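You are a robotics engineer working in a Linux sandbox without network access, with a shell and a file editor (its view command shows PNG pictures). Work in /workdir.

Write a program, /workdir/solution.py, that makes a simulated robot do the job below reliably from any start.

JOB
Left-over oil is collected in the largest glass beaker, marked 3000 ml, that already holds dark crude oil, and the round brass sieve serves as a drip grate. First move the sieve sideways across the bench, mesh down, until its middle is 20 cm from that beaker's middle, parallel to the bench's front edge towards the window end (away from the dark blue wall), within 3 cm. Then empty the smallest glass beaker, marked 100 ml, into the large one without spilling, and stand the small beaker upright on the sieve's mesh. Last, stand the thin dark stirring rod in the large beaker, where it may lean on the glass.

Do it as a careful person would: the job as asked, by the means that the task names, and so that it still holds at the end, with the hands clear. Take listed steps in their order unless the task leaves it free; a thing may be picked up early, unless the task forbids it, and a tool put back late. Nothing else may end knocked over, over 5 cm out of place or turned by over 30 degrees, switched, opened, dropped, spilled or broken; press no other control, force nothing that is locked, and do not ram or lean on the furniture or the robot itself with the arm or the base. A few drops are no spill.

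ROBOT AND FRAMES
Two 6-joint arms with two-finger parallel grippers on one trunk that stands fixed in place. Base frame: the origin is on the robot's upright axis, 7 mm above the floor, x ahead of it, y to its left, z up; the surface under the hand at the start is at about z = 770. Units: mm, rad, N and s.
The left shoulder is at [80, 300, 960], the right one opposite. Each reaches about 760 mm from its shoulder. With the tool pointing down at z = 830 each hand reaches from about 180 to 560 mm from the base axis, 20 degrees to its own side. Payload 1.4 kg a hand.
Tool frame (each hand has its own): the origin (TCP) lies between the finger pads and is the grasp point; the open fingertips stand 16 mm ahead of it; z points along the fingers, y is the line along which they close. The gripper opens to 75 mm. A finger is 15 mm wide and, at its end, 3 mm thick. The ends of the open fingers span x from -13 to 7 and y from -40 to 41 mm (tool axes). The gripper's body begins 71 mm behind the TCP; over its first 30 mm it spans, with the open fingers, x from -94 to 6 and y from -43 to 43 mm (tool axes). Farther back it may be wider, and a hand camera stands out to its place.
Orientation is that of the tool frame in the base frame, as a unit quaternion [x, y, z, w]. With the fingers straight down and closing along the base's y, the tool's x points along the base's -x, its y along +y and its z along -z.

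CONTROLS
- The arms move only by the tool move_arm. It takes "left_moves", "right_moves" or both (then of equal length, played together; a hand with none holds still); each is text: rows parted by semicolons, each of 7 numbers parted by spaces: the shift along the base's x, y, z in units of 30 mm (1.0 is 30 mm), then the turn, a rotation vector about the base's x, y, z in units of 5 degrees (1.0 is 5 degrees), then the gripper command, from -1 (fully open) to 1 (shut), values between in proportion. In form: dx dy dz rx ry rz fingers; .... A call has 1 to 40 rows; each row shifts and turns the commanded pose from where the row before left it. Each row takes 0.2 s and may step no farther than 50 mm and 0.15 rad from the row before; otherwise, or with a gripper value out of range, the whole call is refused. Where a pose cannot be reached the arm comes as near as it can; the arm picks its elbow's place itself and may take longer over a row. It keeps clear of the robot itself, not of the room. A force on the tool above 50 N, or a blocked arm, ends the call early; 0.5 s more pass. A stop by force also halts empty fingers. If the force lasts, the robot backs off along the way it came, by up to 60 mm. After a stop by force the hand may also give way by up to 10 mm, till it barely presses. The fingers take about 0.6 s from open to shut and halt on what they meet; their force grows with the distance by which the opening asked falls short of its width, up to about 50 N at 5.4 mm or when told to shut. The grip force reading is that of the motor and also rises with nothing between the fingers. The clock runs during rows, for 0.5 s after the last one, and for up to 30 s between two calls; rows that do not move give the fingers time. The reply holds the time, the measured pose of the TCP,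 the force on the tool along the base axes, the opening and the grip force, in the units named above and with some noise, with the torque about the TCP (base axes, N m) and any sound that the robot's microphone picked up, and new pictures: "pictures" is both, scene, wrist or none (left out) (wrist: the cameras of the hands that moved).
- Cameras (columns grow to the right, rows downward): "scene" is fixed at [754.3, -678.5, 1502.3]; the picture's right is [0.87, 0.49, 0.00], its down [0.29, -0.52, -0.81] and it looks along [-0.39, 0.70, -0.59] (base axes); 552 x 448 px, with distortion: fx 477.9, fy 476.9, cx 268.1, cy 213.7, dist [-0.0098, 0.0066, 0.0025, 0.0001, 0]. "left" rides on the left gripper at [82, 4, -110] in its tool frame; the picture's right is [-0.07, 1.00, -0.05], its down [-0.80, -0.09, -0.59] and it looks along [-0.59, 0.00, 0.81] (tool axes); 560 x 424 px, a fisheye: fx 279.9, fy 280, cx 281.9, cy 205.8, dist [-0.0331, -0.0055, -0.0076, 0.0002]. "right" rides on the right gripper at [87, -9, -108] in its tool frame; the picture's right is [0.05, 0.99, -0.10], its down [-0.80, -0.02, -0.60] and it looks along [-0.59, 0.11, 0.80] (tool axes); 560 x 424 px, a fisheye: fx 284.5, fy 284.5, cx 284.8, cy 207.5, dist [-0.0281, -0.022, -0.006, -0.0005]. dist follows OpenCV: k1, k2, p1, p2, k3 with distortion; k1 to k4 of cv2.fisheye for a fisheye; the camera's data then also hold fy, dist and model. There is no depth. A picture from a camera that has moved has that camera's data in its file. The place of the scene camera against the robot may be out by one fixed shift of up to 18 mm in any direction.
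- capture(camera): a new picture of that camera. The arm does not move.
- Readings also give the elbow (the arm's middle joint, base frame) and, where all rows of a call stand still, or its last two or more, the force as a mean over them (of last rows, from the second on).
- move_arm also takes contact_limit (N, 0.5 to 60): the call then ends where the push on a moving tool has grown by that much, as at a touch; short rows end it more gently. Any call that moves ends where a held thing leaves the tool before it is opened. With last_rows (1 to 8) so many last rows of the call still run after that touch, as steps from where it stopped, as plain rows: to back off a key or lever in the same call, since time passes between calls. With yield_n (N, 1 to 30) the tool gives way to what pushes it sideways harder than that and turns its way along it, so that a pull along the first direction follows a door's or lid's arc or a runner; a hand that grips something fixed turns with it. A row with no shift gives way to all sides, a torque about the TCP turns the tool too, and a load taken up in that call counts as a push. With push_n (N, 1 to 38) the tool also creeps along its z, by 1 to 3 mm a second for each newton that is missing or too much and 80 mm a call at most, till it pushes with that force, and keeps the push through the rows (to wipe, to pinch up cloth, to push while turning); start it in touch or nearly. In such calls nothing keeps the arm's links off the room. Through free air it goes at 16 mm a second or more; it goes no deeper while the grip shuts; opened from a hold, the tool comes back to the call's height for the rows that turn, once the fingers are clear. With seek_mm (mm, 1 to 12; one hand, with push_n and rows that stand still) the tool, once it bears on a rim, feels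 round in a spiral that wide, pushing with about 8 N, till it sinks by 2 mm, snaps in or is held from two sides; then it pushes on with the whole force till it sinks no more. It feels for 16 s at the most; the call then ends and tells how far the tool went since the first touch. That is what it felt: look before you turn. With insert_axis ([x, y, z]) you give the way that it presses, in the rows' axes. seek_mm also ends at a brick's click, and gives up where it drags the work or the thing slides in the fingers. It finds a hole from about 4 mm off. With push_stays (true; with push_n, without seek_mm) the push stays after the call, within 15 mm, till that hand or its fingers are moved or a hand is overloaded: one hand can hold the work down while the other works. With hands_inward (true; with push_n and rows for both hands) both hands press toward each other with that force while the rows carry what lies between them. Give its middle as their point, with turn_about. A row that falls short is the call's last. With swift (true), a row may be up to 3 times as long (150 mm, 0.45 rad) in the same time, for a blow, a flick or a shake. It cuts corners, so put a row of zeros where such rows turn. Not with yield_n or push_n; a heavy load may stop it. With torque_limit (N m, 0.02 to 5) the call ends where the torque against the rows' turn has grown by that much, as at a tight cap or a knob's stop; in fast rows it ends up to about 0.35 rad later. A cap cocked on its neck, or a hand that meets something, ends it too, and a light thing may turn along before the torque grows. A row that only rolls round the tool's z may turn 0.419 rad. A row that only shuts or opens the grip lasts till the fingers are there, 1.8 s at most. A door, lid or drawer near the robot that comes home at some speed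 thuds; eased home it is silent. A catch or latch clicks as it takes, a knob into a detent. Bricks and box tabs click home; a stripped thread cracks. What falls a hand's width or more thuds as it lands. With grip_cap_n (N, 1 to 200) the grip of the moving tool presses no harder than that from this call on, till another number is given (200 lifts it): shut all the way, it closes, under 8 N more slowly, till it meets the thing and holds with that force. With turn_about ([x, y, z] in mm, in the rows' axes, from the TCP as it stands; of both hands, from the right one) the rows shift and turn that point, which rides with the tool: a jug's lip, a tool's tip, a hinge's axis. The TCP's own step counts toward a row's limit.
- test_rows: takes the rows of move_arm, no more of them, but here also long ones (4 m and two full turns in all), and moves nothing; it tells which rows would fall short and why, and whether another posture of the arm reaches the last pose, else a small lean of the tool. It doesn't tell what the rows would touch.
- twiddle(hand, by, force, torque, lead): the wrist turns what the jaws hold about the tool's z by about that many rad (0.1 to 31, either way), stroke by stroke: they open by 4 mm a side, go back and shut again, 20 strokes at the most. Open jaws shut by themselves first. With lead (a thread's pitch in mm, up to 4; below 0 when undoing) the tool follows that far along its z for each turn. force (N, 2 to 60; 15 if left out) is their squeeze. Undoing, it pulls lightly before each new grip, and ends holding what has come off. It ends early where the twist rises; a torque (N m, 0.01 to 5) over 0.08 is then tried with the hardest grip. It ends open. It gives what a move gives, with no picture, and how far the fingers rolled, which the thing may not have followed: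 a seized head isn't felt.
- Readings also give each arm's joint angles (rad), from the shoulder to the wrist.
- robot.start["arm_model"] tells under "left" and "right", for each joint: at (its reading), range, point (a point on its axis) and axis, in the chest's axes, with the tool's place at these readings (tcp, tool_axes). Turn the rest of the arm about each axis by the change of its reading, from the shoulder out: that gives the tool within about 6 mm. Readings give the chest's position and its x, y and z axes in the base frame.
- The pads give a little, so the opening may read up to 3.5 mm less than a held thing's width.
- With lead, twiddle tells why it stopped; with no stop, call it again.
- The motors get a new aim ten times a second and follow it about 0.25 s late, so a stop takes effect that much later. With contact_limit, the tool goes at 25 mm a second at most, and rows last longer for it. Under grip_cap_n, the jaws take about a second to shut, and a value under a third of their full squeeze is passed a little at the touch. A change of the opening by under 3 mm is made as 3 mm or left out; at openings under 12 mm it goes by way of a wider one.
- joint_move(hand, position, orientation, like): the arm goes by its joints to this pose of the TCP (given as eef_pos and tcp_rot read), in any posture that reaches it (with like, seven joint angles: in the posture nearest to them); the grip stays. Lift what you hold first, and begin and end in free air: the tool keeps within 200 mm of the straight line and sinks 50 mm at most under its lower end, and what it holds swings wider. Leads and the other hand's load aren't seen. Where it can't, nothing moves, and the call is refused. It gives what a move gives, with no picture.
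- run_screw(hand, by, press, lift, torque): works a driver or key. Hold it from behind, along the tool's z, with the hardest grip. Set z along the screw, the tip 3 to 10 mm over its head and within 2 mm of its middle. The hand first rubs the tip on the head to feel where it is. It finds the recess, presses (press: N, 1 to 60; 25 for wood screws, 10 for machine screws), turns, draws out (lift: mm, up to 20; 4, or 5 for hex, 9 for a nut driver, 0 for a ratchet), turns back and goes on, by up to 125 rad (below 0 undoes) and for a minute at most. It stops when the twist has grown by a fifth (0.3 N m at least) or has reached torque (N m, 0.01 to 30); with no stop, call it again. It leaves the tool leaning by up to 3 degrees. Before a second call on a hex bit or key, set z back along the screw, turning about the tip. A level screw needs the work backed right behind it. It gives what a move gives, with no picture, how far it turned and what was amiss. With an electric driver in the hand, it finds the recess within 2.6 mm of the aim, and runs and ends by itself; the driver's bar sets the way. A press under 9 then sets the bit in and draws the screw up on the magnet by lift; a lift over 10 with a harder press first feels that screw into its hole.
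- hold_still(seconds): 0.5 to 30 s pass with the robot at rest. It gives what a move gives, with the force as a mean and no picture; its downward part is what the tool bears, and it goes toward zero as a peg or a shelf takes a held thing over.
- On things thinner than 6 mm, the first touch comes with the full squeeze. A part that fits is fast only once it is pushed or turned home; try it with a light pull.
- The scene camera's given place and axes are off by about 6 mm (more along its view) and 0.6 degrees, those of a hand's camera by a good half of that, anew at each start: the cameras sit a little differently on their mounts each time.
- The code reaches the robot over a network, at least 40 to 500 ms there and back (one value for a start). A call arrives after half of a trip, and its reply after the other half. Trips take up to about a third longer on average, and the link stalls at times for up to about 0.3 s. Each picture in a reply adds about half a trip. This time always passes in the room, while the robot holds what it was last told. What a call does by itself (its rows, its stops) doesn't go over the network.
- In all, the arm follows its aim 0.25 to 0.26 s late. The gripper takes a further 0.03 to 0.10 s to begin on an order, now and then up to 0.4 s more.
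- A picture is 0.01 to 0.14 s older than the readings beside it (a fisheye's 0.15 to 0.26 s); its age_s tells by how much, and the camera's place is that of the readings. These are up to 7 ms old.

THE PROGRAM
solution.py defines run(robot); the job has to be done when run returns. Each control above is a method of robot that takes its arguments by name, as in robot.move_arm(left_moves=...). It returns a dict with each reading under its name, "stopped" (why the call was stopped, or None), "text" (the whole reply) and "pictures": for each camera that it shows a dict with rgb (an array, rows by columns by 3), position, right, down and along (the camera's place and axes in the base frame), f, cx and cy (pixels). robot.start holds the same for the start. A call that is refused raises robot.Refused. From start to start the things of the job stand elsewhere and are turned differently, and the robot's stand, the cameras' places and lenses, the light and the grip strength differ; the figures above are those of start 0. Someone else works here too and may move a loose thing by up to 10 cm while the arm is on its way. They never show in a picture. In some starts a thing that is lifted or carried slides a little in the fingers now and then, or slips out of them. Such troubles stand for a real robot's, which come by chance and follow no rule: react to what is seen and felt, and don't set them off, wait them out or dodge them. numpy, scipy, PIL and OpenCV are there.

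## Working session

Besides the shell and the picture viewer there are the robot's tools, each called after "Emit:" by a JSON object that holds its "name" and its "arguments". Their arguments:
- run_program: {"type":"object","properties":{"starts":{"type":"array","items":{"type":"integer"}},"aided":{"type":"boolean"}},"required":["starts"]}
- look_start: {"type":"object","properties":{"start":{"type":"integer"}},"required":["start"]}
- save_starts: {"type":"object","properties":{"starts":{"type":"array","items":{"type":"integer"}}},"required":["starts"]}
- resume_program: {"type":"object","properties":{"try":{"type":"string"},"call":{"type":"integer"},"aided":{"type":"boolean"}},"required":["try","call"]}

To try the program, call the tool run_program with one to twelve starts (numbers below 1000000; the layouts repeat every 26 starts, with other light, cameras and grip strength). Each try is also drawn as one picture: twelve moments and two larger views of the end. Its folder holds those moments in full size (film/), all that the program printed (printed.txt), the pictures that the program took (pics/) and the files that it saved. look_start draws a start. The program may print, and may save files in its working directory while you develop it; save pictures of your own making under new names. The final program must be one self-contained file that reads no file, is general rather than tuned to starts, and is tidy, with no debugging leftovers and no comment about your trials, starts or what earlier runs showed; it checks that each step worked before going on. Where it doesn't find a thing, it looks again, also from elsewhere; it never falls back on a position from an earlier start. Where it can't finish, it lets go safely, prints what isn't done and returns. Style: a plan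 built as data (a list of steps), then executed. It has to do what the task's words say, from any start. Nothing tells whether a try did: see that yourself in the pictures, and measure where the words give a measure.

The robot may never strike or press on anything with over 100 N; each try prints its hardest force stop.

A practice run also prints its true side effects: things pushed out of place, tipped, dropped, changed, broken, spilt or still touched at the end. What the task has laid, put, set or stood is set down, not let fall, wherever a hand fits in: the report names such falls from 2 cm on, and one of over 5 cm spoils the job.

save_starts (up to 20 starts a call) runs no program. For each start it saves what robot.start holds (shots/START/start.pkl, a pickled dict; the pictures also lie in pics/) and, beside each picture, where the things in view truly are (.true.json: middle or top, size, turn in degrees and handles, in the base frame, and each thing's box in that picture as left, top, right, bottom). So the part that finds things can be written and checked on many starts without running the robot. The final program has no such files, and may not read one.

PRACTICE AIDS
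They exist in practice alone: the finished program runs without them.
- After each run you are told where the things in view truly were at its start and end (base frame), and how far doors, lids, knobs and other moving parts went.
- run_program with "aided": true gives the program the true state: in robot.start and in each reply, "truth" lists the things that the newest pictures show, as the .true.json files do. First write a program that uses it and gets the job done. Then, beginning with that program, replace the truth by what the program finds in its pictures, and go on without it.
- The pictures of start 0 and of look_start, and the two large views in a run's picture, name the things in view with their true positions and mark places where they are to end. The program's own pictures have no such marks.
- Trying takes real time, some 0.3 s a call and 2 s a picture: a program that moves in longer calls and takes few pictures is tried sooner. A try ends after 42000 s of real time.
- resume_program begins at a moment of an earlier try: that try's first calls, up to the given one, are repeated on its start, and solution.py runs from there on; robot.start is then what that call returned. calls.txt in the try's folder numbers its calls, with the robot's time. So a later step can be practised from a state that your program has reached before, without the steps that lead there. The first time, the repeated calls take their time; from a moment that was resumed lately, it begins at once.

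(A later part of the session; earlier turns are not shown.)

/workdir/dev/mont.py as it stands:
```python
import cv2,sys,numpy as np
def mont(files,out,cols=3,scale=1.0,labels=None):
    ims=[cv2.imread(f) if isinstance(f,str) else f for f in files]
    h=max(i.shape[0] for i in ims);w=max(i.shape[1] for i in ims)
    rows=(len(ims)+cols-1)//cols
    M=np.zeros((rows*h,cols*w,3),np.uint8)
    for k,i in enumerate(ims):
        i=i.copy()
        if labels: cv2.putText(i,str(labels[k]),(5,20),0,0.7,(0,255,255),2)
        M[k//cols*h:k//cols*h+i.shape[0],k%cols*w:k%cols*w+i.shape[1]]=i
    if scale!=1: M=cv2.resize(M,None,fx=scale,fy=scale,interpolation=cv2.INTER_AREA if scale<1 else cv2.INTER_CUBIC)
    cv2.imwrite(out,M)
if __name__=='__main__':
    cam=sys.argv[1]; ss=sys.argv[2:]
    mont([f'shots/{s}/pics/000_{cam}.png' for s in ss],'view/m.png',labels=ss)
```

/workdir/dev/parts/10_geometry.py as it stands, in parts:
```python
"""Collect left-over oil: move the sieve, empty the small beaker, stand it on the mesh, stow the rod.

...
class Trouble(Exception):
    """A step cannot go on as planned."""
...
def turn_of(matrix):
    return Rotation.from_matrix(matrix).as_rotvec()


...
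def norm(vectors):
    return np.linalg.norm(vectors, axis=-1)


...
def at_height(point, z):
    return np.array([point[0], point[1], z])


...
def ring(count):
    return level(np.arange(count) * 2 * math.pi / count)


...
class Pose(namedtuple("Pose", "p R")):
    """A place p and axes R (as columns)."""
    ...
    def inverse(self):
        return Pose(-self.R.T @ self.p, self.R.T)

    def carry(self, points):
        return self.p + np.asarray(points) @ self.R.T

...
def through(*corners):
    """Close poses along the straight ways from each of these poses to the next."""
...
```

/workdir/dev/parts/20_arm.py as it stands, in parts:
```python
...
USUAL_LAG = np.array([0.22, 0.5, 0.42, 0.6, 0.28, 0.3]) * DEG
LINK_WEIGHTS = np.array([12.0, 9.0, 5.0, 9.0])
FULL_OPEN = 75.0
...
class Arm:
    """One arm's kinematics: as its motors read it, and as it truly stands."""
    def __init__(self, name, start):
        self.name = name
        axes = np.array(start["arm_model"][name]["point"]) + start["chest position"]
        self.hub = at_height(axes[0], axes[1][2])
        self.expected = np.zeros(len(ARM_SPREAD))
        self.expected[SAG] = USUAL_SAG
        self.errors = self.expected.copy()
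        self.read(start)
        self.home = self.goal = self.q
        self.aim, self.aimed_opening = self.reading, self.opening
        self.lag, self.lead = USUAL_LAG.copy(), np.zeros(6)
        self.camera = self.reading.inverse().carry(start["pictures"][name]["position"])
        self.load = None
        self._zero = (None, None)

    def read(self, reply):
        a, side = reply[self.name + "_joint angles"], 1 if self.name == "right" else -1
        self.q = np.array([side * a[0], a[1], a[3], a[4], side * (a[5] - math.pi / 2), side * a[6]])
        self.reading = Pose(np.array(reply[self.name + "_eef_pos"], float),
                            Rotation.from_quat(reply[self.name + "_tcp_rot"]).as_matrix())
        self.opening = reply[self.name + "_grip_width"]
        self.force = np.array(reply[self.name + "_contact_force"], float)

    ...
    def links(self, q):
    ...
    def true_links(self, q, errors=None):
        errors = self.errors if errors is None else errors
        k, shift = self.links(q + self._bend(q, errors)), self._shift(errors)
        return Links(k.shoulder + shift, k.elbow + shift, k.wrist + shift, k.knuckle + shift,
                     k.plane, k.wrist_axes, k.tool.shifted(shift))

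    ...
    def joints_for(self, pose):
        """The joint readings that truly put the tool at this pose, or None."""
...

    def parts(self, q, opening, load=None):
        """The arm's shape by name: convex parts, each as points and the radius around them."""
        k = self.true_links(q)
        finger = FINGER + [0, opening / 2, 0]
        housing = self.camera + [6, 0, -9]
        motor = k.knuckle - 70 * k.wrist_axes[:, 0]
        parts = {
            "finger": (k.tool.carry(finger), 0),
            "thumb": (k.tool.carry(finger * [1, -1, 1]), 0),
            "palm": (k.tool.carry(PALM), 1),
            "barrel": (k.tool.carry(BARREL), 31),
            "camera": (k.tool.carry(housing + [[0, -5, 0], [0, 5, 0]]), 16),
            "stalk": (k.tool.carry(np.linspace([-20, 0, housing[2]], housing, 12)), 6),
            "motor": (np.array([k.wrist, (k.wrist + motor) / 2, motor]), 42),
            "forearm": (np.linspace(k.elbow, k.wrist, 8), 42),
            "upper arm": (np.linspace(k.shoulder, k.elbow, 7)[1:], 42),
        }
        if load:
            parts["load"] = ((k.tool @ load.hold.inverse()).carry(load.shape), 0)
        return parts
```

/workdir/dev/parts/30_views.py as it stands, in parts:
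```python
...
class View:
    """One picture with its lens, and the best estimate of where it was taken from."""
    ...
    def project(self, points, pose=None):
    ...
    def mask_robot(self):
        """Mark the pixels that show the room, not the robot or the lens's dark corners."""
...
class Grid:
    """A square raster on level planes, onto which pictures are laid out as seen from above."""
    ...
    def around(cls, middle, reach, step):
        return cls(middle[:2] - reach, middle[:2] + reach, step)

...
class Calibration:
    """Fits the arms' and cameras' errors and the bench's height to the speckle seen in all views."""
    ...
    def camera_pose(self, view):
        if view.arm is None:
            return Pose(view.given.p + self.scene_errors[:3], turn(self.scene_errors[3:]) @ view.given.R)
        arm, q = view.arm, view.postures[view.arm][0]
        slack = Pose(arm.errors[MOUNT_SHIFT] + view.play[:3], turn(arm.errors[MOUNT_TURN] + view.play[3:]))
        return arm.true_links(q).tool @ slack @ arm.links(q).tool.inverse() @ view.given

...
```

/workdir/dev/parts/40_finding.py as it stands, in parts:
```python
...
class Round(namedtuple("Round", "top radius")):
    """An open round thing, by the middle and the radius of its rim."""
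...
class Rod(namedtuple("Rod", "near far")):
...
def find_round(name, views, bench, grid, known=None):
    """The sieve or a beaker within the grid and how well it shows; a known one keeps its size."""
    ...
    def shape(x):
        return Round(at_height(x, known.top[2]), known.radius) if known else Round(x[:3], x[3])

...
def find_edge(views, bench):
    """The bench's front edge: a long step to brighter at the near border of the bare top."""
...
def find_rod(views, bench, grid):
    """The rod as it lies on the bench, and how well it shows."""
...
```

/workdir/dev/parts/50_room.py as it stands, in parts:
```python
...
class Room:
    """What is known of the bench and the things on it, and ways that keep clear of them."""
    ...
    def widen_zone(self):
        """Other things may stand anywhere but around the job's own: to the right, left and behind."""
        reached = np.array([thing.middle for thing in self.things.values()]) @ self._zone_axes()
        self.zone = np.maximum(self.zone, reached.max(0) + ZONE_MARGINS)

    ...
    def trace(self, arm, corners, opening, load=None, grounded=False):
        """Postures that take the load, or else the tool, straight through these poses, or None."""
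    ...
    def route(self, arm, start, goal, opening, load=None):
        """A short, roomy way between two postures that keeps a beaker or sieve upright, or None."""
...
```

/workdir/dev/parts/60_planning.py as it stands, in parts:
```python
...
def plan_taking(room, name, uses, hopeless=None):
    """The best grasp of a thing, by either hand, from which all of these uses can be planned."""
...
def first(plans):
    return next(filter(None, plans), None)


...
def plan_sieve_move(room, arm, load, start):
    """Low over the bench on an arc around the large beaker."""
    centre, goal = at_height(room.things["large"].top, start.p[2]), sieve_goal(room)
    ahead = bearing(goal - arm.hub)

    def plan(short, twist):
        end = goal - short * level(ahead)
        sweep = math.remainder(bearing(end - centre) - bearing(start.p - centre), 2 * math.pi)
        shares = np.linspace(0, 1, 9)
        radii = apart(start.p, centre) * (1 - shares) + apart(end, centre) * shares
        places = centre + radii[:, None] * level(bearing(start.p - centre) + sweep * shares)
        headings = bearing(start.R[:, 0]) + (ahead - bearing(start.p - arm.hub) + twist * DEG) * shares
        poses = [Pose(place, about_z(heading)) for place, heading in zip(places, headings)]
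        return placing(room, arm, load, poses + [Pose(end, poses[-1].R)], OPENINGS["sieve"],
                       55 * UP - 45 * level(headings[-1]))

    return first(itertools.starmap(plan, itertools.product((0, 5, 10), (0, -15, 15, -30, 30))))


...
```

```bash
cd /workdir && export OMP_NUM_THREADS=1 OPENBLAS_NUM_THREADS=1 && sed -i 's/,8\*DEG)/)/' dev/test_plan.py && cat > dev/parts/70_body.py <<'E'
# ---------------------------------------------------------------------------- moving

BRISK, CAREFUL, SLOW = 30.0, 16.0, 8.0  # mm a row
MOST_ROWS = 40
GRIP_FORCE = 40.0


def paced(way, pace, least_rows=0):
    """One posture a row along the way, in runs that fit a call and begin and end gently."""
    way = np.array(way)
    effort = np.r_[0, np.cumsum(norm(np.diff(way, axis=0) * JOINT_LEVERS) / pace + 1e-9)]
    runs = int(effort[-1] / (MOST_ROWS - 5)) + 1
    count = max(least_rows, math.ceil(effort[-1] / runs) + 3)
    speeds = np.minimum(4, np.minimum(np.arange(count) + 1, count - np.arange(count)))
    shares = (np.arange(runs)[:, None] + np.cumsum(speeds) / speeds.sum()) / runs
    return np.stack([np.interp(shares * effort[-1], effort, joint) for joint in way.T], -1)


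class Body:
    """The robot: it moves its arms along ways of postures, and takes pictures."""

    def __init__(self, robot):
        self.robot = robot
        self.arms = {name: Arm(name, robot.start) for name in HANDS}

    def pictures(self, *cameras):
        return [View(name, self.robot.capture(camera=name)["pictures"][name], self.arms) for name in cameras]

    def play(self, postures):
        """One call, in which each of the given arms goes through its postures."""
        moves = {arm.name + "_moves": ";".join(arm.row_to(q) for q in run) for arm, run in postures.items()}
        reply = self.robot.move_arm(grip_cap_n=GRIP_FORCE, **moves)
        for arm in self.arms.values():
            arm.read(reply)
        for arm in postures:
            if reply["stopped"] or arm.name + " hand out of reach" in reply["text"]:
                arm.aim, arm.goal, arm.lead = arm.reading, arm.q, np.zeros(6)
        if reply["stopped"]:
            raise Trouble("a move was stopped: %s" % reply["stopped"])

    def follow(self, arm, way, pace):
        for run in paced([arm.goal, *way], pace):
            self.play({arm: run})

    def settle(self, arm, within=1.2):
        """Lead the command by what the soft joints still lack."""
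        for _ in range(4):
            wanted, reached = arm.links(arm.goal).tool, arm.links(arm.q).tool
            if norm(wanted.p - reached.p) < within and norm(turn_of(wanted.R @ reached.R.T)) < within * DEG:
                return
            arm.lead += np.clip(0.8 * (arm.goal - arm.q), -DEG, DEG)
            self.play({arm: [arm.goal]})

    def set_fingers(self, arm, opening):
        if opening != arm.aimed_opening:
            arm.aimed_opening = opening
            self.play({arm: [arm.goal] * 3})


E
python3 - <<'E'
p='/workdir/dev/parts/20_arm.py'; s=open(p).read()
s=s.replace('LINK_WEIGHTS =','JOINT_LEVERS = np.array([520.0, 520.0, 450.0, 400.0, 400.0, 400.0])\nLINK_WEIGHTS =',1)
s=s.replace('''    def parts(self,''','''    def row_to(self, q):
        """The row of move_arm toward this posture; it leads each joint by what friction holds back."""
        step = q - self.goal
        self.lead += np.clip(np.sign(step) * self.lag - self.lead, -2 * abs(step), 2 * abs(step))
        aim = self.links(q + self.lead).tool
        row = [*(aim.p - self.aim.p) / 30, *turn_of(aim.R @ self.aim.R.T) / (5 * DEG),
               1 - 2 * min(self.aimed_opening / FULL_OPEN, 1)]
        self.goal, self.aim = q, aim
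        return " ".join("%.5f" % value for value in row)

    def parts(self,''')
open(p,'w').write(s)
E
cat > dev/parts/80_job.py <<'E'
# ---------------------------------------------------------------------------- the job

SURVEY = ((10, 0, 85, 83, 0, 0), (5, -12, 82, 78, -25, 55), (25, 22, 50, 83, 0, 0), (38, -25, 97, 78, 10, -55), REST)
TITLES = {"sieve": "the sieve", "large": "the large beaker", "small": "the small beaker", "rod": "the rod"}
STOPOVERS = {"small": plan_between_hands, "rod": plan_rod_laid_anew}


class Job:
    def __init__(self, robot):
        self.body = Body(robot)
        self.arms = self.body.arms
        self.calibration = Calibration(self.arms)
        self.views = [View(name, picture, self.arms) for name, picture in robot.start["pictures"].items()]
        self.room = None

    # ------------------------------------------------------------------------ looking

    def find(self, name, views, known=None):
        bench = self.calibration.bench
        if name == "rod":
            return find_rod(views, bench, Grid.around(known.middle, 240, 2.0) if known else WORK_AREA)
        step = 2.0 if name == "small" else 3.0
        grid = Grid.around(known.top, known.radius + 160, step) if known else Grid((200, -560), (920, 560), step)
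        return find_round(name, views, bench, grid, known)

    def survey(self):
        def together(goal_of):
            ways = {arm: [arm.goal, goal_of(arm)] for arm in self.arms.values()}
            rows = max(paced(way, BRISK).shape[1] for way in ways.values())
            for runs in zip(*(paced(way, BRISK, rows) for way in ways.values())):
                self.body.play(dict(zip(ways, runs)))

        together(lambda arm: arm.goal + np.array([0, -10, -20, 18, 0, 0]) * DEG)
        for posture in SURVEY:
            together(lambda arm: arm.posture(posture))
            self.body.robot.hold_still(seconds=0.5)
            self.views += self.body.pictures(*HANDS)
        self.views += self.body.pictures("scene")
        self.calibration.survey(self.views)
        things = {name: self.find(name, self.views)[0] for name in TITLES}
        self.room = Room(self.arms, self.calibration.bench, find_edge(self.views, self.calibration.bench), things)

    def look_again(self, wanted):
        """Update the things' places from new pictures; tells whether any has moved."""
        self.body.play({arm: [arm.goal] for arm in self.arms.values()})
        views = self.body.pictures("scene", *HANDS)
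        for view in views:
            self.calibration.add(view)
        held, moved = [arm.load.name for arm in self.arms.values() if arm.load], False
        for name, old in self.room.things.items():
            if name in held:
                continue
            new, score = self.find(name, views, old)
            shifted = norm(new.middle - old.middle) > 8
            if score >= LEAST_SCORE and (shifted or name == wanted):
                self.room.things[name], moved = new, moved or shifted
        self.room.widen_zone()
        return moved

    # ------------------------------------------------------------------------ handling

    def travel(self, arm, goal, opening=None):
        arm.aimed_opening = arm.aimed_opening if opening is None else opening
        way = self.room.route(arm, arm.goal, goal, max(arm.opening, arm.aimed_opening), arm.load)
        if not way:
            raise Trouble("the %s arm finds no free way" % arm.name)
        self.body.follow(arm, way, CAREFUL if arm.load else BRISK)

    def park(self, arm):
        self.travel(arm, arm.posture(REST), 0)

    def touch_down(self, arm):
        """Sink in small steps till the hand no longer follows, then ease off."""
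        for _ in range(9):
            height, before = arm.reading.p[2], arm.goal
            lower = arm.joints_for(arm.true_links(arm.goal).tool.shifted(-3.5 * UP))
            if lower is None:
                break
            self.body.play({arm: [(before + lower) / 2, lower]})
            if height - arm.reading.p[2] < 1.2:
                arm.lead, arm.goal = arm.lead + before - arm.q, arm.q
                self.body.play({arm: [arm.goal]})
                return
        raise Trouble("the %s hand feels nothing under it" % arm.name)

    def take(self, name, wishes):
        def plan():
            taking = first(plan_taking(self.room, name, uses) for uses in wishes)
            if not taking:
                raise Trouble("no hand can get hold of " + TITLES[name])
            for arm in self.arms.values():
                if arm is not taking.grasp.arm and norm(arm.goal - arm.posture(REST)) > 0.05:
                    self.park(arm)
            self.travel(taking.grasp.arm, taking.approach[0], OPENINGS[name])
            return taking

        plan()
        for _ in range(4):
            moved = self.look_again(name)
            grasp, approach, lift = plan()
            if not moved:
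                break
        arm = grasp.arm
        self.body.settle(arm, 2.0)
        self.body.follow(arm, approach[:-1] if grasp.grounded else approach, SLOW)
        self.body.settle(arm)
        if grasp.grounded:
            self.touch_down(arm)
        self.body.set_fingers(arm, 0)
        arm.load = grasp.load
        self.body.follow(arm, lift[1:], SLOW)
        return arm

    def put(self, arm, plan):
        self.travel(arm, plan.way[0])
        self.body.follow(arm, plan.way[:-1], SLOW)
        self.body.settle(arm, 2.0)
        self.touch_down(arm)
        load, tool = arm.load, arm.tool
        pose = tool @ load.hold.inverse()
        self.body.set_fingers(arm, plan.opening)
        arm.load = None
        if load.name == "rod":
            self.room.things["rod"] = Rod(*pose.carry(load.shape[[0, -1]]))
        else:
            planned = arm.true_links(plan.way[-1]).tool @ load.hold.inverse()
            self.room.things[load.name] = Round(at_height(pose.p, planned.p[2] + load.shape[-1, 2]), load.shape[0, 0])
        way = [arm.joints_for(pose) for pose in through(tool, tool.shifted(plan.back))]
        self.body.follow(arm, [q for q in way if q is not None], SLOW)
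        self.park(arm)

    def hold_for(self, name, use, *later):
        for _ in range(3):
            arm = next((arm for arm in self.arms.values() if arm.load and arm.load.name == name), None)
            stopover = [[STOPOVERS[name]]] if name in STOPOVERS else []
            arm = arm or self.take(name, [[use, *later]] * bool(later) + [[use]] + stopover)
            pose = arm.true_links(arm.goal).tool @ arm.load.hold.inverse()
            plan = use(self.room, arm, arm.load, pose)
            if plan:
                return arm, plan
            plan = stopover and STOPOVERS[name](self.room, arm, arm.load, pose)
            if not plan:
                break
            self.put(arm, plan)
        raise Trouble(TITLES[name] + " cannot be brought where it belongs")

    def move_sieve(self):
        self.put(*self.hold_for("sieve", plan_sieve_move))

    def pour(self):
        arm, way = self.hold_for("small", plan_pour, plan_on_mesh)
        self.look_again(None)
        self.travel(arm, way[0])
        self.look_again("large")
        self.body.follow(arm, way[:len(way) * 2 // 3], SLOW)
        self.body.pictures("scene", *HANDS)
        self.body.follow(arm, way[len(way) * 2 // 3:], SLOW)
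        self.body.pictures("scene", *HANDS)
        self.body.robot.hold_still(seconds=6)
        self.body.pictures("scene", *HANDS)
        self.body.follow(arm, way[::-1], CAREFUL)

    def stand_beaker(self):
        self.put(*self.hold_for("small", plan_on_mesh))

    def stand_rod(self):
        self.put(*self.hold_for("rod", plan_rod_in_beaker))
        self.body.pictures("scene", *HANDS)


PLAN = [Job.survey, Job.move_sieve, Job.pour, Job.stand_beaker, Job.stand_rod]


def run(robot):
    job = Job(robot)
    for step in PLAN:
        step(job)
E
cat > dev/wrap.py <<'E'

# ================= development wrapper (not in the final program)
import time as _t, pickle as _p, traceback as _tb
np.set_printoptions(suppress=True,linewidth=190,precision=1)
_L=open('trace.txt','w'); _S={'job':None,'truth':{},'t':0,'n':0,'looks':[]}
def _note(*a): _L.write(f"{_S['n']}/{_S['t']:.0f} "+' '.join(' '.join(map(str,a)).split())+'\n'); _L.flush()
def _things(r):
    T={}
    for t in r.get('truth') or []:
        if t['name']=='test sieve': T['sieve']=t
        if t['name']=='tarry glass rod': T['rod']=t
        if t['name']=='glass beaker' and t['size'][0]<60: T['small']=t
        if t['name']=='glass beaker' and t['size'][0]>145 and t['centre'][1]<330: T['large']=t
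    return T
class _R:
    def __init__(s,r): s.r=r; s.start=r.start; s.Refused=r.Refused; _S['truth'].update(_things(r.start))
    def __getattr__(s,n):
        def f(**k):
            r=getattr(s.r,n)(**k); _S['n']+=1; _S['t']=r.get('time_s',_S['t'])
            if r.get('pictures'): _S['truth'].update(_things(r))
            if n=='move_arm':
                hs=[h for h in HANDS if h+'_moves' in k]
                if len(hs)==1:
                    h=hs[0]; a=_S['job'].arms[h]
                    _note('  .',h[0],k[h+'_moves'].count(';')+1,np.array(r[h+'_eef_pos']),'e',r[h+'_eef_pos']-a.links(a.goal).tool.p,'w',r[h+'_grip_width'],'F',np.round(r[h+'_contact_force']).astype(int))
                if r['stopped'] or 'reach' in r['text']: _note('STOP',r['stopped'],[x for x in r if 'reach' in x])
            for x in r:
                if 'sound' in x or 'heard' in x: _note('SOUND',x,r[x])
            return r
        return f
def _hook(o,n,after=None,before=None):
    g=isinstance(o,dict); old=o[n] if g else getattr(o,n)
    def new(*a,**k):
        if before: before(*a,**k)
        r=old(*a,**k)
        if after: after(r,*a,**k)
        return r
    o.__setitem__(n,new) if g else setattr(o,n,new)
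exec(open('/workdir/dev/hooks.py').read())
_run=run
def run(robot):
    t=_t.time()
    try: _run(_R(robot))
    except Exception: _note(_tb.format_exc()); print(_tb.format_exc()[-700:])
    _note('END real',round(_t.time()-t),'cpu',round(_t.process_time()))
    _p.dump(_S['looks'],open('looks.pkl','wb'))
E
cat > dev/hooks.py <<'E'
_hook(Job,'__init__',before=lambda j,r:_S.__setitem__('job',j))
def _found(r,j,name,views,known=None):
    t=_S['truth'].get(name); _note('find',name,r[0].middle,f'{r[1]:.2f}','err',(r[0].middle-t['centre'])[:2] if t else '')
_hook(Job,'find',_found)
_hook(Calibration,'survey',lambda r,c,v:_note('calib',r,round(c.bench,1),_S['truth'].get('sieve',{}).get('foot_top_z')))
_hook(Job,'take',lambda a,j,n,*w:_note('TOOK',n,a.name,'pitch',round(math.asin(-a.load.hold.R[2,2])/DEG),'hold',a.load.hold.p,'w',a.opening))
_hook(Job,'touch_down',lambda r,j,a,*x:_note('touch',(a.tool@a.load.hold.inverse() if a.load else a.tool).p-j.room.bench*UP))
_hook(Job,'put',lambda r,j,a,*x:_note('PUT'))
def _pics(r,b,*c):
    j=_S['job']
    if j.room is None: return
    _S['looks'].append(dict(n=_S['n'],truth=dict(_S['truth']),bench=j.room.bench,edge=tuple(j.room.edge),things={k:tuple(v) for k,v in j.room.things.items()},
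        arms={h:dict(q=a.q,opening=a.opening,errors=a.errors.copy(),home=a.home,camera=a.camera,hub=a.hub,load=a.load and (a.load.name,tuple(a.load.hold),a.load.shape)) for h,a in b.arms.items()},
        views=[dict(name=v.name,rgb=v.rgb.astype(np.uint8),focal=v.focal,middle=v.middle,dist=v.dist,fisheye=v.fisheye,pose=tuple(j.calibration.camera_pose(v))) for v in r]))
_hook(Body,'pictures',_pics)
E
cat > dev/build.sh <<'E'
#!/bin/sh
# build.sh [final]
cd /workdir; cat dev/parts/*.py > solution.py
[ "$1" = final ] || cat dev/wrap.py >> solution.py
python3 -m py_compile solution.py && wc -l solution.py
E
chmod +x dev/build.sh; dev/build.sh
cd dev; seq 0 25 | xargs -P2 -n2 python3 test_plan.py 2>&1 | sort -n | sed 's/ SV l c0 p60 off0 R t0 | SM 2pour r c0 p35 R t[01] |//' | grep -E "noroute|NONE|Error|RELAY" | cut -c1-200
```

```text
1439 solution.py
0: ROD r c110 p-10[21 2 14] RELAY[ 240 -213][ 414 -298] r c40 p15[61 -6 21] dive90 R R t1
2: ROD r c110 p-10[34 3 16] RELAY[ 228 -206][ 430 -231] l c10 p12[ 66 -11 109] dive90 R R t1
5: ROD r c110 p-10[32 2 10] RELAY[ 256 -190][ 459 -172] l c47 p8[ 71 -8 101] dive90 R R t1
10: SV l c0 p60 off0 R t0 | SM 1betw NONE t0 | ROD l c6 p22[ 26 -19 96] dive60 R R t1
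12: ROD r c110 p-10[22 2 13] RELAY[ 239 -212][ 416 -295] r c40 p15[62 -5 21] dive90 R R t1
15: SV l c8 p42 off0 R t0 | SM 1pour r c0 p35 R relay[534 -12] l c0 p35 t1 | ROD r c110 p-10[48 3 17] RELAY[ 408 -178][ 587 -258] r c9 p22[ 70 39 -114] dive45 R R t6
16: SV l c0 p50 off0 R t0 | SM 2pour r c0 p35 R t0 | ROD r c110 p-10[39 3 18] RELAY[ 354 -164][ 548 -181] r c22 p22[ 70 49 -114] dive30 R R t16
23: ROD r c110 p-10[24 2 12] RELAY[ 256 -198][ 441 -261] r c40 p15[68 -5 20] dive90 R R t1
24: SV l c15 p35 off5 R t0 | SM 1pour r c10 p31 R relay[556 2] l c0 p35 t2 | ROD r c110 p-10[51 3 15] RELAY[ 436 -142][ 574 -280] r c9 p22[-47 13 -99] dive45 R R t4
25: SV l c8 p42 off0 R t0 | SM 1pour r c0 p35 R relay[532 -12] l c0 p35 t1 | ROD r c110 p-10[48 3 17] RELAY[ 406 -179][ 584 -258] r c9 p22[ 70 39 -114] dive45 R R t8
```

Emit:
{"name": "run_program", "arguments": {"starts": [13], "aided": true}}

```text
start 13: the program ran to its end; ended at 292 s after 116 calls; force stops 0; side effects: none; picture: runs/009_start13/film.png
truly, at the start (base frame, mm): test sieve middle [462.0, 25.0, 829.0], turned -96.0 degrees; long bench filter stretch top [525.0, 234.0, 806.0], turned -90.0 degrees; glass beaker middle [572.0, -226.0, 842.0], turned 102.0 degrees; glass beaker middle [614.0, -71.0, 909.0], turned -30.0 degrees; tarry glass rod middle [423.0, -166.0, 810.0], turned -90.0 degrees; reagent bottle middle [566.0, -397.0, 899.0], turned 168.0 degrees; chemical jar middle [772.0, -209.0, 869.0], turned -2.0 degrees; big oil bottle middle [603.0, -600.0, 999.0], turned -85.0 degrees
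truly, at the end (base frame, mm): test sieve middle [621.0, 130.0, 829.0], turned -82.0 degrees; long bench filter stretch top [525.0, 234.0, 806.0], turned -90.0 degrees; glass beaker middle [597.0, 112.0, 846.0], turned 132.0 degrees; glass beaker middle [614.0, -71.0, 909.0], turned -30.0 degrees; tarry glass rod middle [423.0, -166.0, 810.0], turned -90.0 degrees; reagent bottle middle [566.0, -397.0, 899.0], turned 168.0 degrees; foam tray middle [571.0, -446.0, 648.0], turned -84.0 degrees; chemical jar middle [772.0, -209.0, 869.0], turned -2.0 degrees
^^^^
  File "solution.py", line 1383, in stand_rod
    self.put(*self.hold_for("rod", plan_rod_in_beaker))
              ~~~~~~~~~~~~~^^^^^^^^^^^^^^^^^^^^^^^^^^^
  File "solution.py", line 1352, in hold_for
    arm = arm or self.take(name, [[use, *later]] * bool(later) + [[use]] + stopover)
                 ~~~~~~~~~^^^^^^^^^^^^^^^^^^^^^^^^^^^^^^^^^^^^^^^^^^^^^^^^^^^^^^^^^^
  File "solution.py", line 1428, in new
    r=old(*a,**k)
  File "solution.py", line 1316, in take
    grasp, approach, lift = plan()
                            ~~~~^^
  File "solution.py", line 1306, in plan
    raise Trouble("no hand can get hold of " + TITLES[name])
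<run_path>.Trouble: no hand can get hold of the rod
```

```bash
cd /workdir && wc -l dev/parts/*.py | head -9; grep -v Traceback runs/009_start13/trace.txt | cut -c1-110 | sed 's/\[ /[/g'
```

```text
  126 dev/parts/10_geometry.py
  158 dev/parts/20_arm.py
  287 dev/parts/30_views.py
  248 dev/parts/40_finding.py
  115 dev/parts/50_room.py
  223 dev/parts/60_planning.py
   59 dev/parts/70_body.py
  177 dev/parts/80_job.py
 1393 total
22/33 calib True 807.9 [806.0, 851.0]
22/33 find sieve [462.7 24.9 853.2] 0.65 err [0.7 -0.1]
22/33 find large [614. -70.7 1012.3] 0.76 err [0. 0.3]
22/33 find small [572.6 -225.2 879.1] 0.91 err [0.6 0.8]
22/33 find rod [424. -166.7 811.3] 0.74 err [1. -0.7]
23/66 . l 36 [462.7 100.3 893.9] e [-0.2 1. -1.7] w 34.1 F [-2 2 0]
27/67 find sieve [477.5 87.5 853.2] 0.41 err [-0.5 -1.5]
27/67 find large [614.3 -71.4 1012.3] 0.68 err [0.3 -0.4]
27/67 find small [572.6 -225.3 879.1] 0.82 err [0.6 0.7]
27/67 find rod [411. -166.3 811.2] 0.72 err [-12. -0.3]
28/72 . l 12 [468.9 161.4 896.3] e [1.2 0.1 0.6] w 34.1 F [-1 -1 3]
32/72 find sieve [476.6 88.7 853.2] 0.51 err [-1.4 -0.3]
32/72 find large [614.3 -71.8 1012.3] 0.60 err [0.3 -0.8]
32/72 find small [572.2 -225.3 879.1] 0.80 err [0.2 0.7]
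32/72 find rod [422.5 -167. 811. ] 0.72 err [-0.5 -1. ]
33/75 . l 4 [467.9 163.2 894.4] e [1.2 0.5 -1.2] w 34.1 F [1 0 1]
37/76 find sieve [476.7 89.2 853.2] 0.50 err [-1.3 0.2]
37/76 find large [614.3 -71.8 1012.3] 0.61 err [0.3 -0.8]
37/76 find small [572.4 -225.5 879.1] 0.80 err [0.4 0.5]
37/76 find rod [423. -167. 810.9] 0.73 err [0. -1.]
38/79 . l 4 [466.9 163.4 893.3] e [0. 0.2 -2.3] w 34.1 F [2 -1 0]
39/83 . l 17 [491.3 157.9 841.7] e [0.2 -0.4 1. ] w 34.1 F [-5 1 1]
40/84 . l 1 [493.1 158.1 840.8] e [2. -0.2 0.1] w 34.1 F [-4 0 1]
41/85 . l 1 [492.9 157.8 840.9] e [1.8 -0.5 0.2] w 34.1 F [-2 1 0]
42/86 . l 1 [492.8 158.2 840.8] e [1.7 -0.1 0.1] w 34.1 F [4 -1 0]
43/86 . l 1 [490.7 159.2 838.8] e [-0.4 0.9 -1.9] w 34.1 F [3 -1 -1]
44/88 . l 3 [490.4 159.3 838.5] e [-0.7 1. -2.2] w 5.3 F [2 -1 0]
45/90 . l 7 [483.6 161.7 846.6] e [-7.6 3.4 -10. ] w 5.3 F [0 0 -4]
45/90 TOOK sieve left pitch 60 hold [0. 71.5 30.3] w 5.3
46/92 . l 4 [483.6 161.7 846.6] e [-7.6 3.4 -10. ] w 5.5 F [-1 0 -3]
47/99 . l 33 [564.4 200.8 851.5] e [-5.9 3.4 -4.9] w 5.3 F [-6 0 -2]
48/106 . l 33 [615.6 203.4 844.8] e [-3.8 2.8 -3.3] w 5.3 F [1 0 1]
49/107 . l 1 [617.4 202.5 842.7] e [-2. 1.9 -5.4] w 5.3 F [0 0 0]
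50/108 . l 1 [617.3 201.6 842.9] e [-2.1 1. -5.2] w 5.3 F [-3 1 -1]
51/109 . l 1 [618.5 200.1 845.8] e [-0.9 -0.5 -2.3] w 5.3 F [6 -1 -1]
52/109 . l 1 [619. 201.2 846.5] e [-0.4 0.6 -1.6] w 5.3 F [-4 1 -2]
53/110 . l 2 [616.4 201.7 839.5] e [-2.9 1.1 -5.1] w 5.5 F [5 -1 -1]
54/111 . l 2 [617.5 201.3 838.7] e [-1.8 0.7 -2.4] w 5.3 F [4 0 1]
55/112 . l 1 [617.5 201.2 838.9] e [-0. 0.3 0. ] w 5.3 F [0 -1 -1]
55/112 touch [613.8 129.9 -1.2]
56/114 . l 3 [616.5 201.1 838.9] e [-1. 0.2 0. ] w 34.3 F [-4 0 0]
57/119 . l 25 [567.6 203. 885.8] e [-4.9 0.4 -8.2] w 34.3 F [4 0 -1]
58/127 . l 37 [274.6 400. 1161.7] e [-1.7 -0.6 0.7] w 0.0 F [1 0 3]
58/127 PUT
59/134 . r 23 [366.5 -266. 1103.7] e [1.1 0.1 -3.3] w 75.0 F [1 -1 1]
60/140 . r 23 [514. -236.4 884.6] e [0.2 0.2 -0.7] w 75.0 F [-2 1 2]
64/140 find sieve [572. 125.6 853.2] 0.07 err [-49. -4.4]
64/140 find large [613.7 -70.8 1012.3] 0.70 err [-0.3 0.2]
64/140 find small [572.2 -225.2 879.1] 0.64 err [0.2 0.8]
64/140 find rod [423.5 -166.2 811. ] 0.64 err [0.5 -0.2]
65/144 . r 4 [514. -236.4 884.4] e [0.5 0.2 -0.9] w 75.0 F [-1 -1 1]
66/150 . r 27 [572.8 -228.3 840.1] e [-0.1 -0. -0.4] w 75.0 F [-8 -1 1]
67/152 . r 3 [573.5 -227.7 840.5] e [0.6 0.6 -0. ] w 51.3 F [-5 0 2]
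68/154 . r 11 [567.3 -228.6 859.2] e [-5.7 -0.4 -11.3] w 51.3 F [0 1 -4]
68/154 TOOK small right pitch 35 hold [-4.1 0. 47.1] w 51.3
72/155 find sieve [619.2 129.8 853.2] 0.51 err [-1.8 -0.2]
72/155 find large [613.4 -70.7 1012.3] 0.58 err [-0.6 0.3]
72/155 find rod [423. -165.3 811.1] 0.58 err [0. 0.7]
73/162 . r 23 [561.1 -197.1 1019.3] e [-3.7 1.8 -12.2] w 51.3 F [-1 -1 -6]
74/168 . r 23 [577.3 -132.9 1065. ] e [-6.5 0.3 -10.1] w 51.3 F [-7 -3 -4]
78/168 find sieve [619.2 129.4 853.2] 0.54 err [-1.8 -0.6]
78/168 find large [613.2 -70.6 1012.3] 0.65 err [-0.8 0.4]
78/168 find rod [423. -166.1 810.9] 0.66 err [0. -0.1]
79/177 . r 33 [608.6 -127.2 1050.6] e [-3.6 2. -6.9] w 51.3 F [-11 -6 -9]
80/184 . r 33 [614.5 -129.5 1055.8] e [0.1 3.2 -8.6] w 51.3 F [-6 -4 -3]
81/192 . r 33 [617. -124.6 1044.6] e [0.7 3.2 -9.5] w 51.3 F [0 -2 -2]
85/198 . r 28 [618.7 -119.1 1057. ] e [0.7 2. -6.3] w 51.3 F [-6 -5 -2]
86/204 . r 28 [620.1 -113.9 1074.5] e [0.5 0.3 -4.9] w 51.0 F [0 -1 0]
87/210 . r 28 [621.2 -107.8 1088. ] e [0.1 0.5 -1.8] w 51.0 F [1 1 2]
95/224 . r 31 [617.4 -120.9 1049.7] e [-0.2 2. -8. ] w 51.0 F [-7 -6 -5]
96/231 . r 31 [611.6 -132.9 1060.9] e [-2.3 -0.1 -2.9] w 51.0 F [3 3 0]
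97/238 . r 31 [583.4 -132.4 1066.9] e [-0.4 0.8 -8.2] w 51.0 F [6 2 2]
98/243 . r 22 [504.5 32.8 1089.2] e [-2. -0.2 -2.3] w 51.0 F [0 -2 -1]
99/248 . r 22 [585.1 100. 910.4] e [-5.2 2. -2.7] w 51.0 F [-8 -6 -1]
100/251 . r 13 [594.4 106. 851. ] e [-4.4 1.5 -4.4] w 51.0 F [-3 -2 0]
101/252 . r 1 [596.1 104.3 851.8] e [-2.7 -0.2 -3.6] w 51.0 F [-8 -6 -2]
102/253 . r 1 [598.7 104.7 853.8] e [-0.1 0.2 -1.6] w 51.0 F [-7 -5 -1]
103/254 . r 2 [598.7 104.5 849.3] e [-0.1 -0.1 -2.7] w 51.0 F [0 0 1]
104/255 . r 2 [599.1 104.6 849. ] e [0.2 0. 0.4] w 51.0 F [1 1 1]
105/256 . r 1 [598.9 104.8 849.3] e [0.2 -0.2 0.7] w 51.0 F [-3 -3 0]
105/256 touch [593.8 114.8 7.7]
106/257 . r 3 [598.5 104.8 849. ] e [-0.2 -0.2 0.4] w 75.0 F [-6 -3 0]
107/262 . r 23 [580.5 87.3 865.3] e [1. -2.6 -6.4] w 75.0 F [7 5 0]
108/267 . r 23 [552.8 66.3 898.3] e [1.5 -1.9 -5.6] w 75.0 F [4 2 -1]
109/273 . r 25 [446.3 -164.2 1080.4] e [0.1 -0. -0.6] w 0.0 F [2 2 1]
110/279 . r 25 [274.9 -400.3 1155.6] e [-1.4 0.1 -5.4] w 0.0 F [2 3 -4]
110/279 PUT
111/285 . l 26 [470.6 195.4 1076.5] e [0.5 0.1 2.3] w 27.9 F [-6 4 -6]
112/290 . l 26 [326.6 -168.4 867.3] e [-0.7 -1.9 2.3] w 27.9 F [-2 8 0]
116/291 find sieve [619.2 129.7 853.2] 0.35 err [-1.8 -0.3]
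116/291 find large [613.6 -71.3 1012.3] 0.61 err [-0.4 -0.3]
116/291 find small [596.2 111. 885.7] 0.70 err [-0.8 -1. ]
116/291 find rod [438.5 -169.1 810.4] 0.68 err [15.5 -3.1]
116/291 END real 747 cpu 44
```

View /workdir/runs/009_start13/film.png

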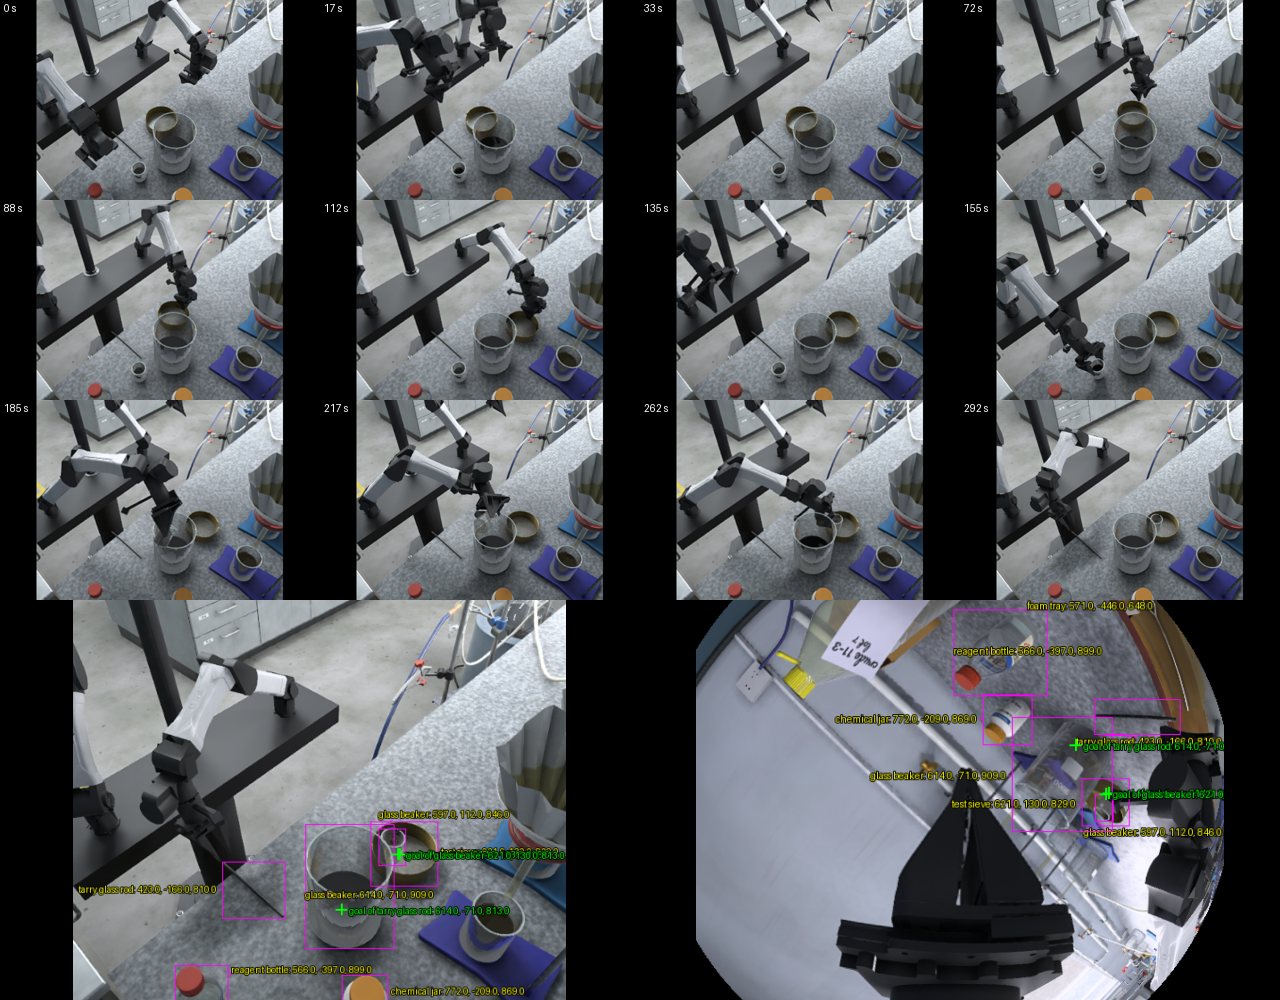

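```bash
cd /workdir && cat > dev/looks.py <<'E'
import sys; sys.path.insert(0,'/workdir/dev')
from lib import *
from mont import mont
def load_looks(d):
    out=[]
    st=pickle.load(open('/workdir/shots/0/start.pkl','rb'))
    for L in pickle.load(open(glob.glob(f'/workdir/runs/{d}')[-1]+'/looks.pkl','rb')):
        arms={h:Arm(h,st) for h in HANDS}
        for h,a in arms.items():
            a.__dict__.update(L['arms'][h]); a.goal=a.q; a.reading=a.links(a.q).tool
            if a.load: a.load=Load(a.load[0],Pose(*a.load[1]),a.load[2])
        V=[]
        for w in L['views']:
            p=Pose(*w['pose']); v=View(w['name'],dict(rgb=w['rgb'],f=w['focal'][0],fy=w['focal'][1],cx=w['middle'][0],cy=w['middle'][1],dist=w['dist'],model='fisheye' if w['fisheye'] else '',position=p.p,right=p.R[:,0],down=p.R[:,1],along=p.R[:,2]),arms)
            v.mask_robot(); V.append(v)
        th={k:(Rod if k=='rod' else Round)(*v) for k,v in L['things'].items()}
        out.append(dict(n=L['n'],views=V,arms=arms,truth=L['truth'],room=Room(arms,L['bench'],Edge(*L['edge']),th)))
    return out
def show(v,pts=(),crop=None,size=420,gamma=0.7):
    im=(255*(v.rgb/255)**gamma).astype(np.uint8)[...,::-1].copy(); k=1; o=np.zeros(2)
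    if crop is not None:
        c,r=crop; px=v.project(c[None])[0]; h=min(212,r*v.focal[0]/norm(c-v.pose.p)); k=size/2/h; o=px-h
        im=cv2.warpAffine(im,np.array([[k,0,-o[0]*k],[0,k,-o[1]*k]]),(size,size),flags=cv2.INTER_CUBIC)
    for P,col in pts:
        for p in (v.project(np.array(P))-o)*k:
            if abs(p).max()<3000: cv2.circle(im,tuple(p.round().astype(int).tolist()),1,col,-1)
    return im if v.arm is None else im[::-1,::-1].copy()
def outline(L):
    P=[(np.linspace(*t,8) if n=='rod' else t.top+t.radius*ring(16),(0,255,0)) for n,t in L['room'].things.items()]
    for a in L['arms'].values():
        if a.load: s=a.load.shape; P.append(((a.tool@a.load.hold.inverse()).carry(s[::5] if a.load.name=='rod' else s[s[:,2]==s[-1,2]][::2]),(0,0,255)))
    return P
if __name__=='__main__':
    LL=load_looks(sys.argv[1]); print([L['n'] for L in LL]); ims=[];lab=[]
    for a in sys.argv[2:]:
        n,what,r=(a.split(':')+[None,150])[:3] if a.count(':')==0 else (a.split(':')+[150])[:3]
        L=next(L for L in LL if L['n']==int(n))
        c=None if what is None else (L['arms'][what].tool.p if what in HANDS else L['room'].things[what].middle,float(r))
        for v in L['views']: ims.append(show(v,outline(L),c,360)); lab.append(f'{n}{v.name[0]}')
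    if ims: mont(ims,'/workdir/view/m.png',3,1,lab)
E
python3 dev/looks.py 009_start13 84:right:120 90:right:120 116:rod:140
```

```text
[27, 32, 37, 64, 72, 78, 84, 90, 94, 116]
```

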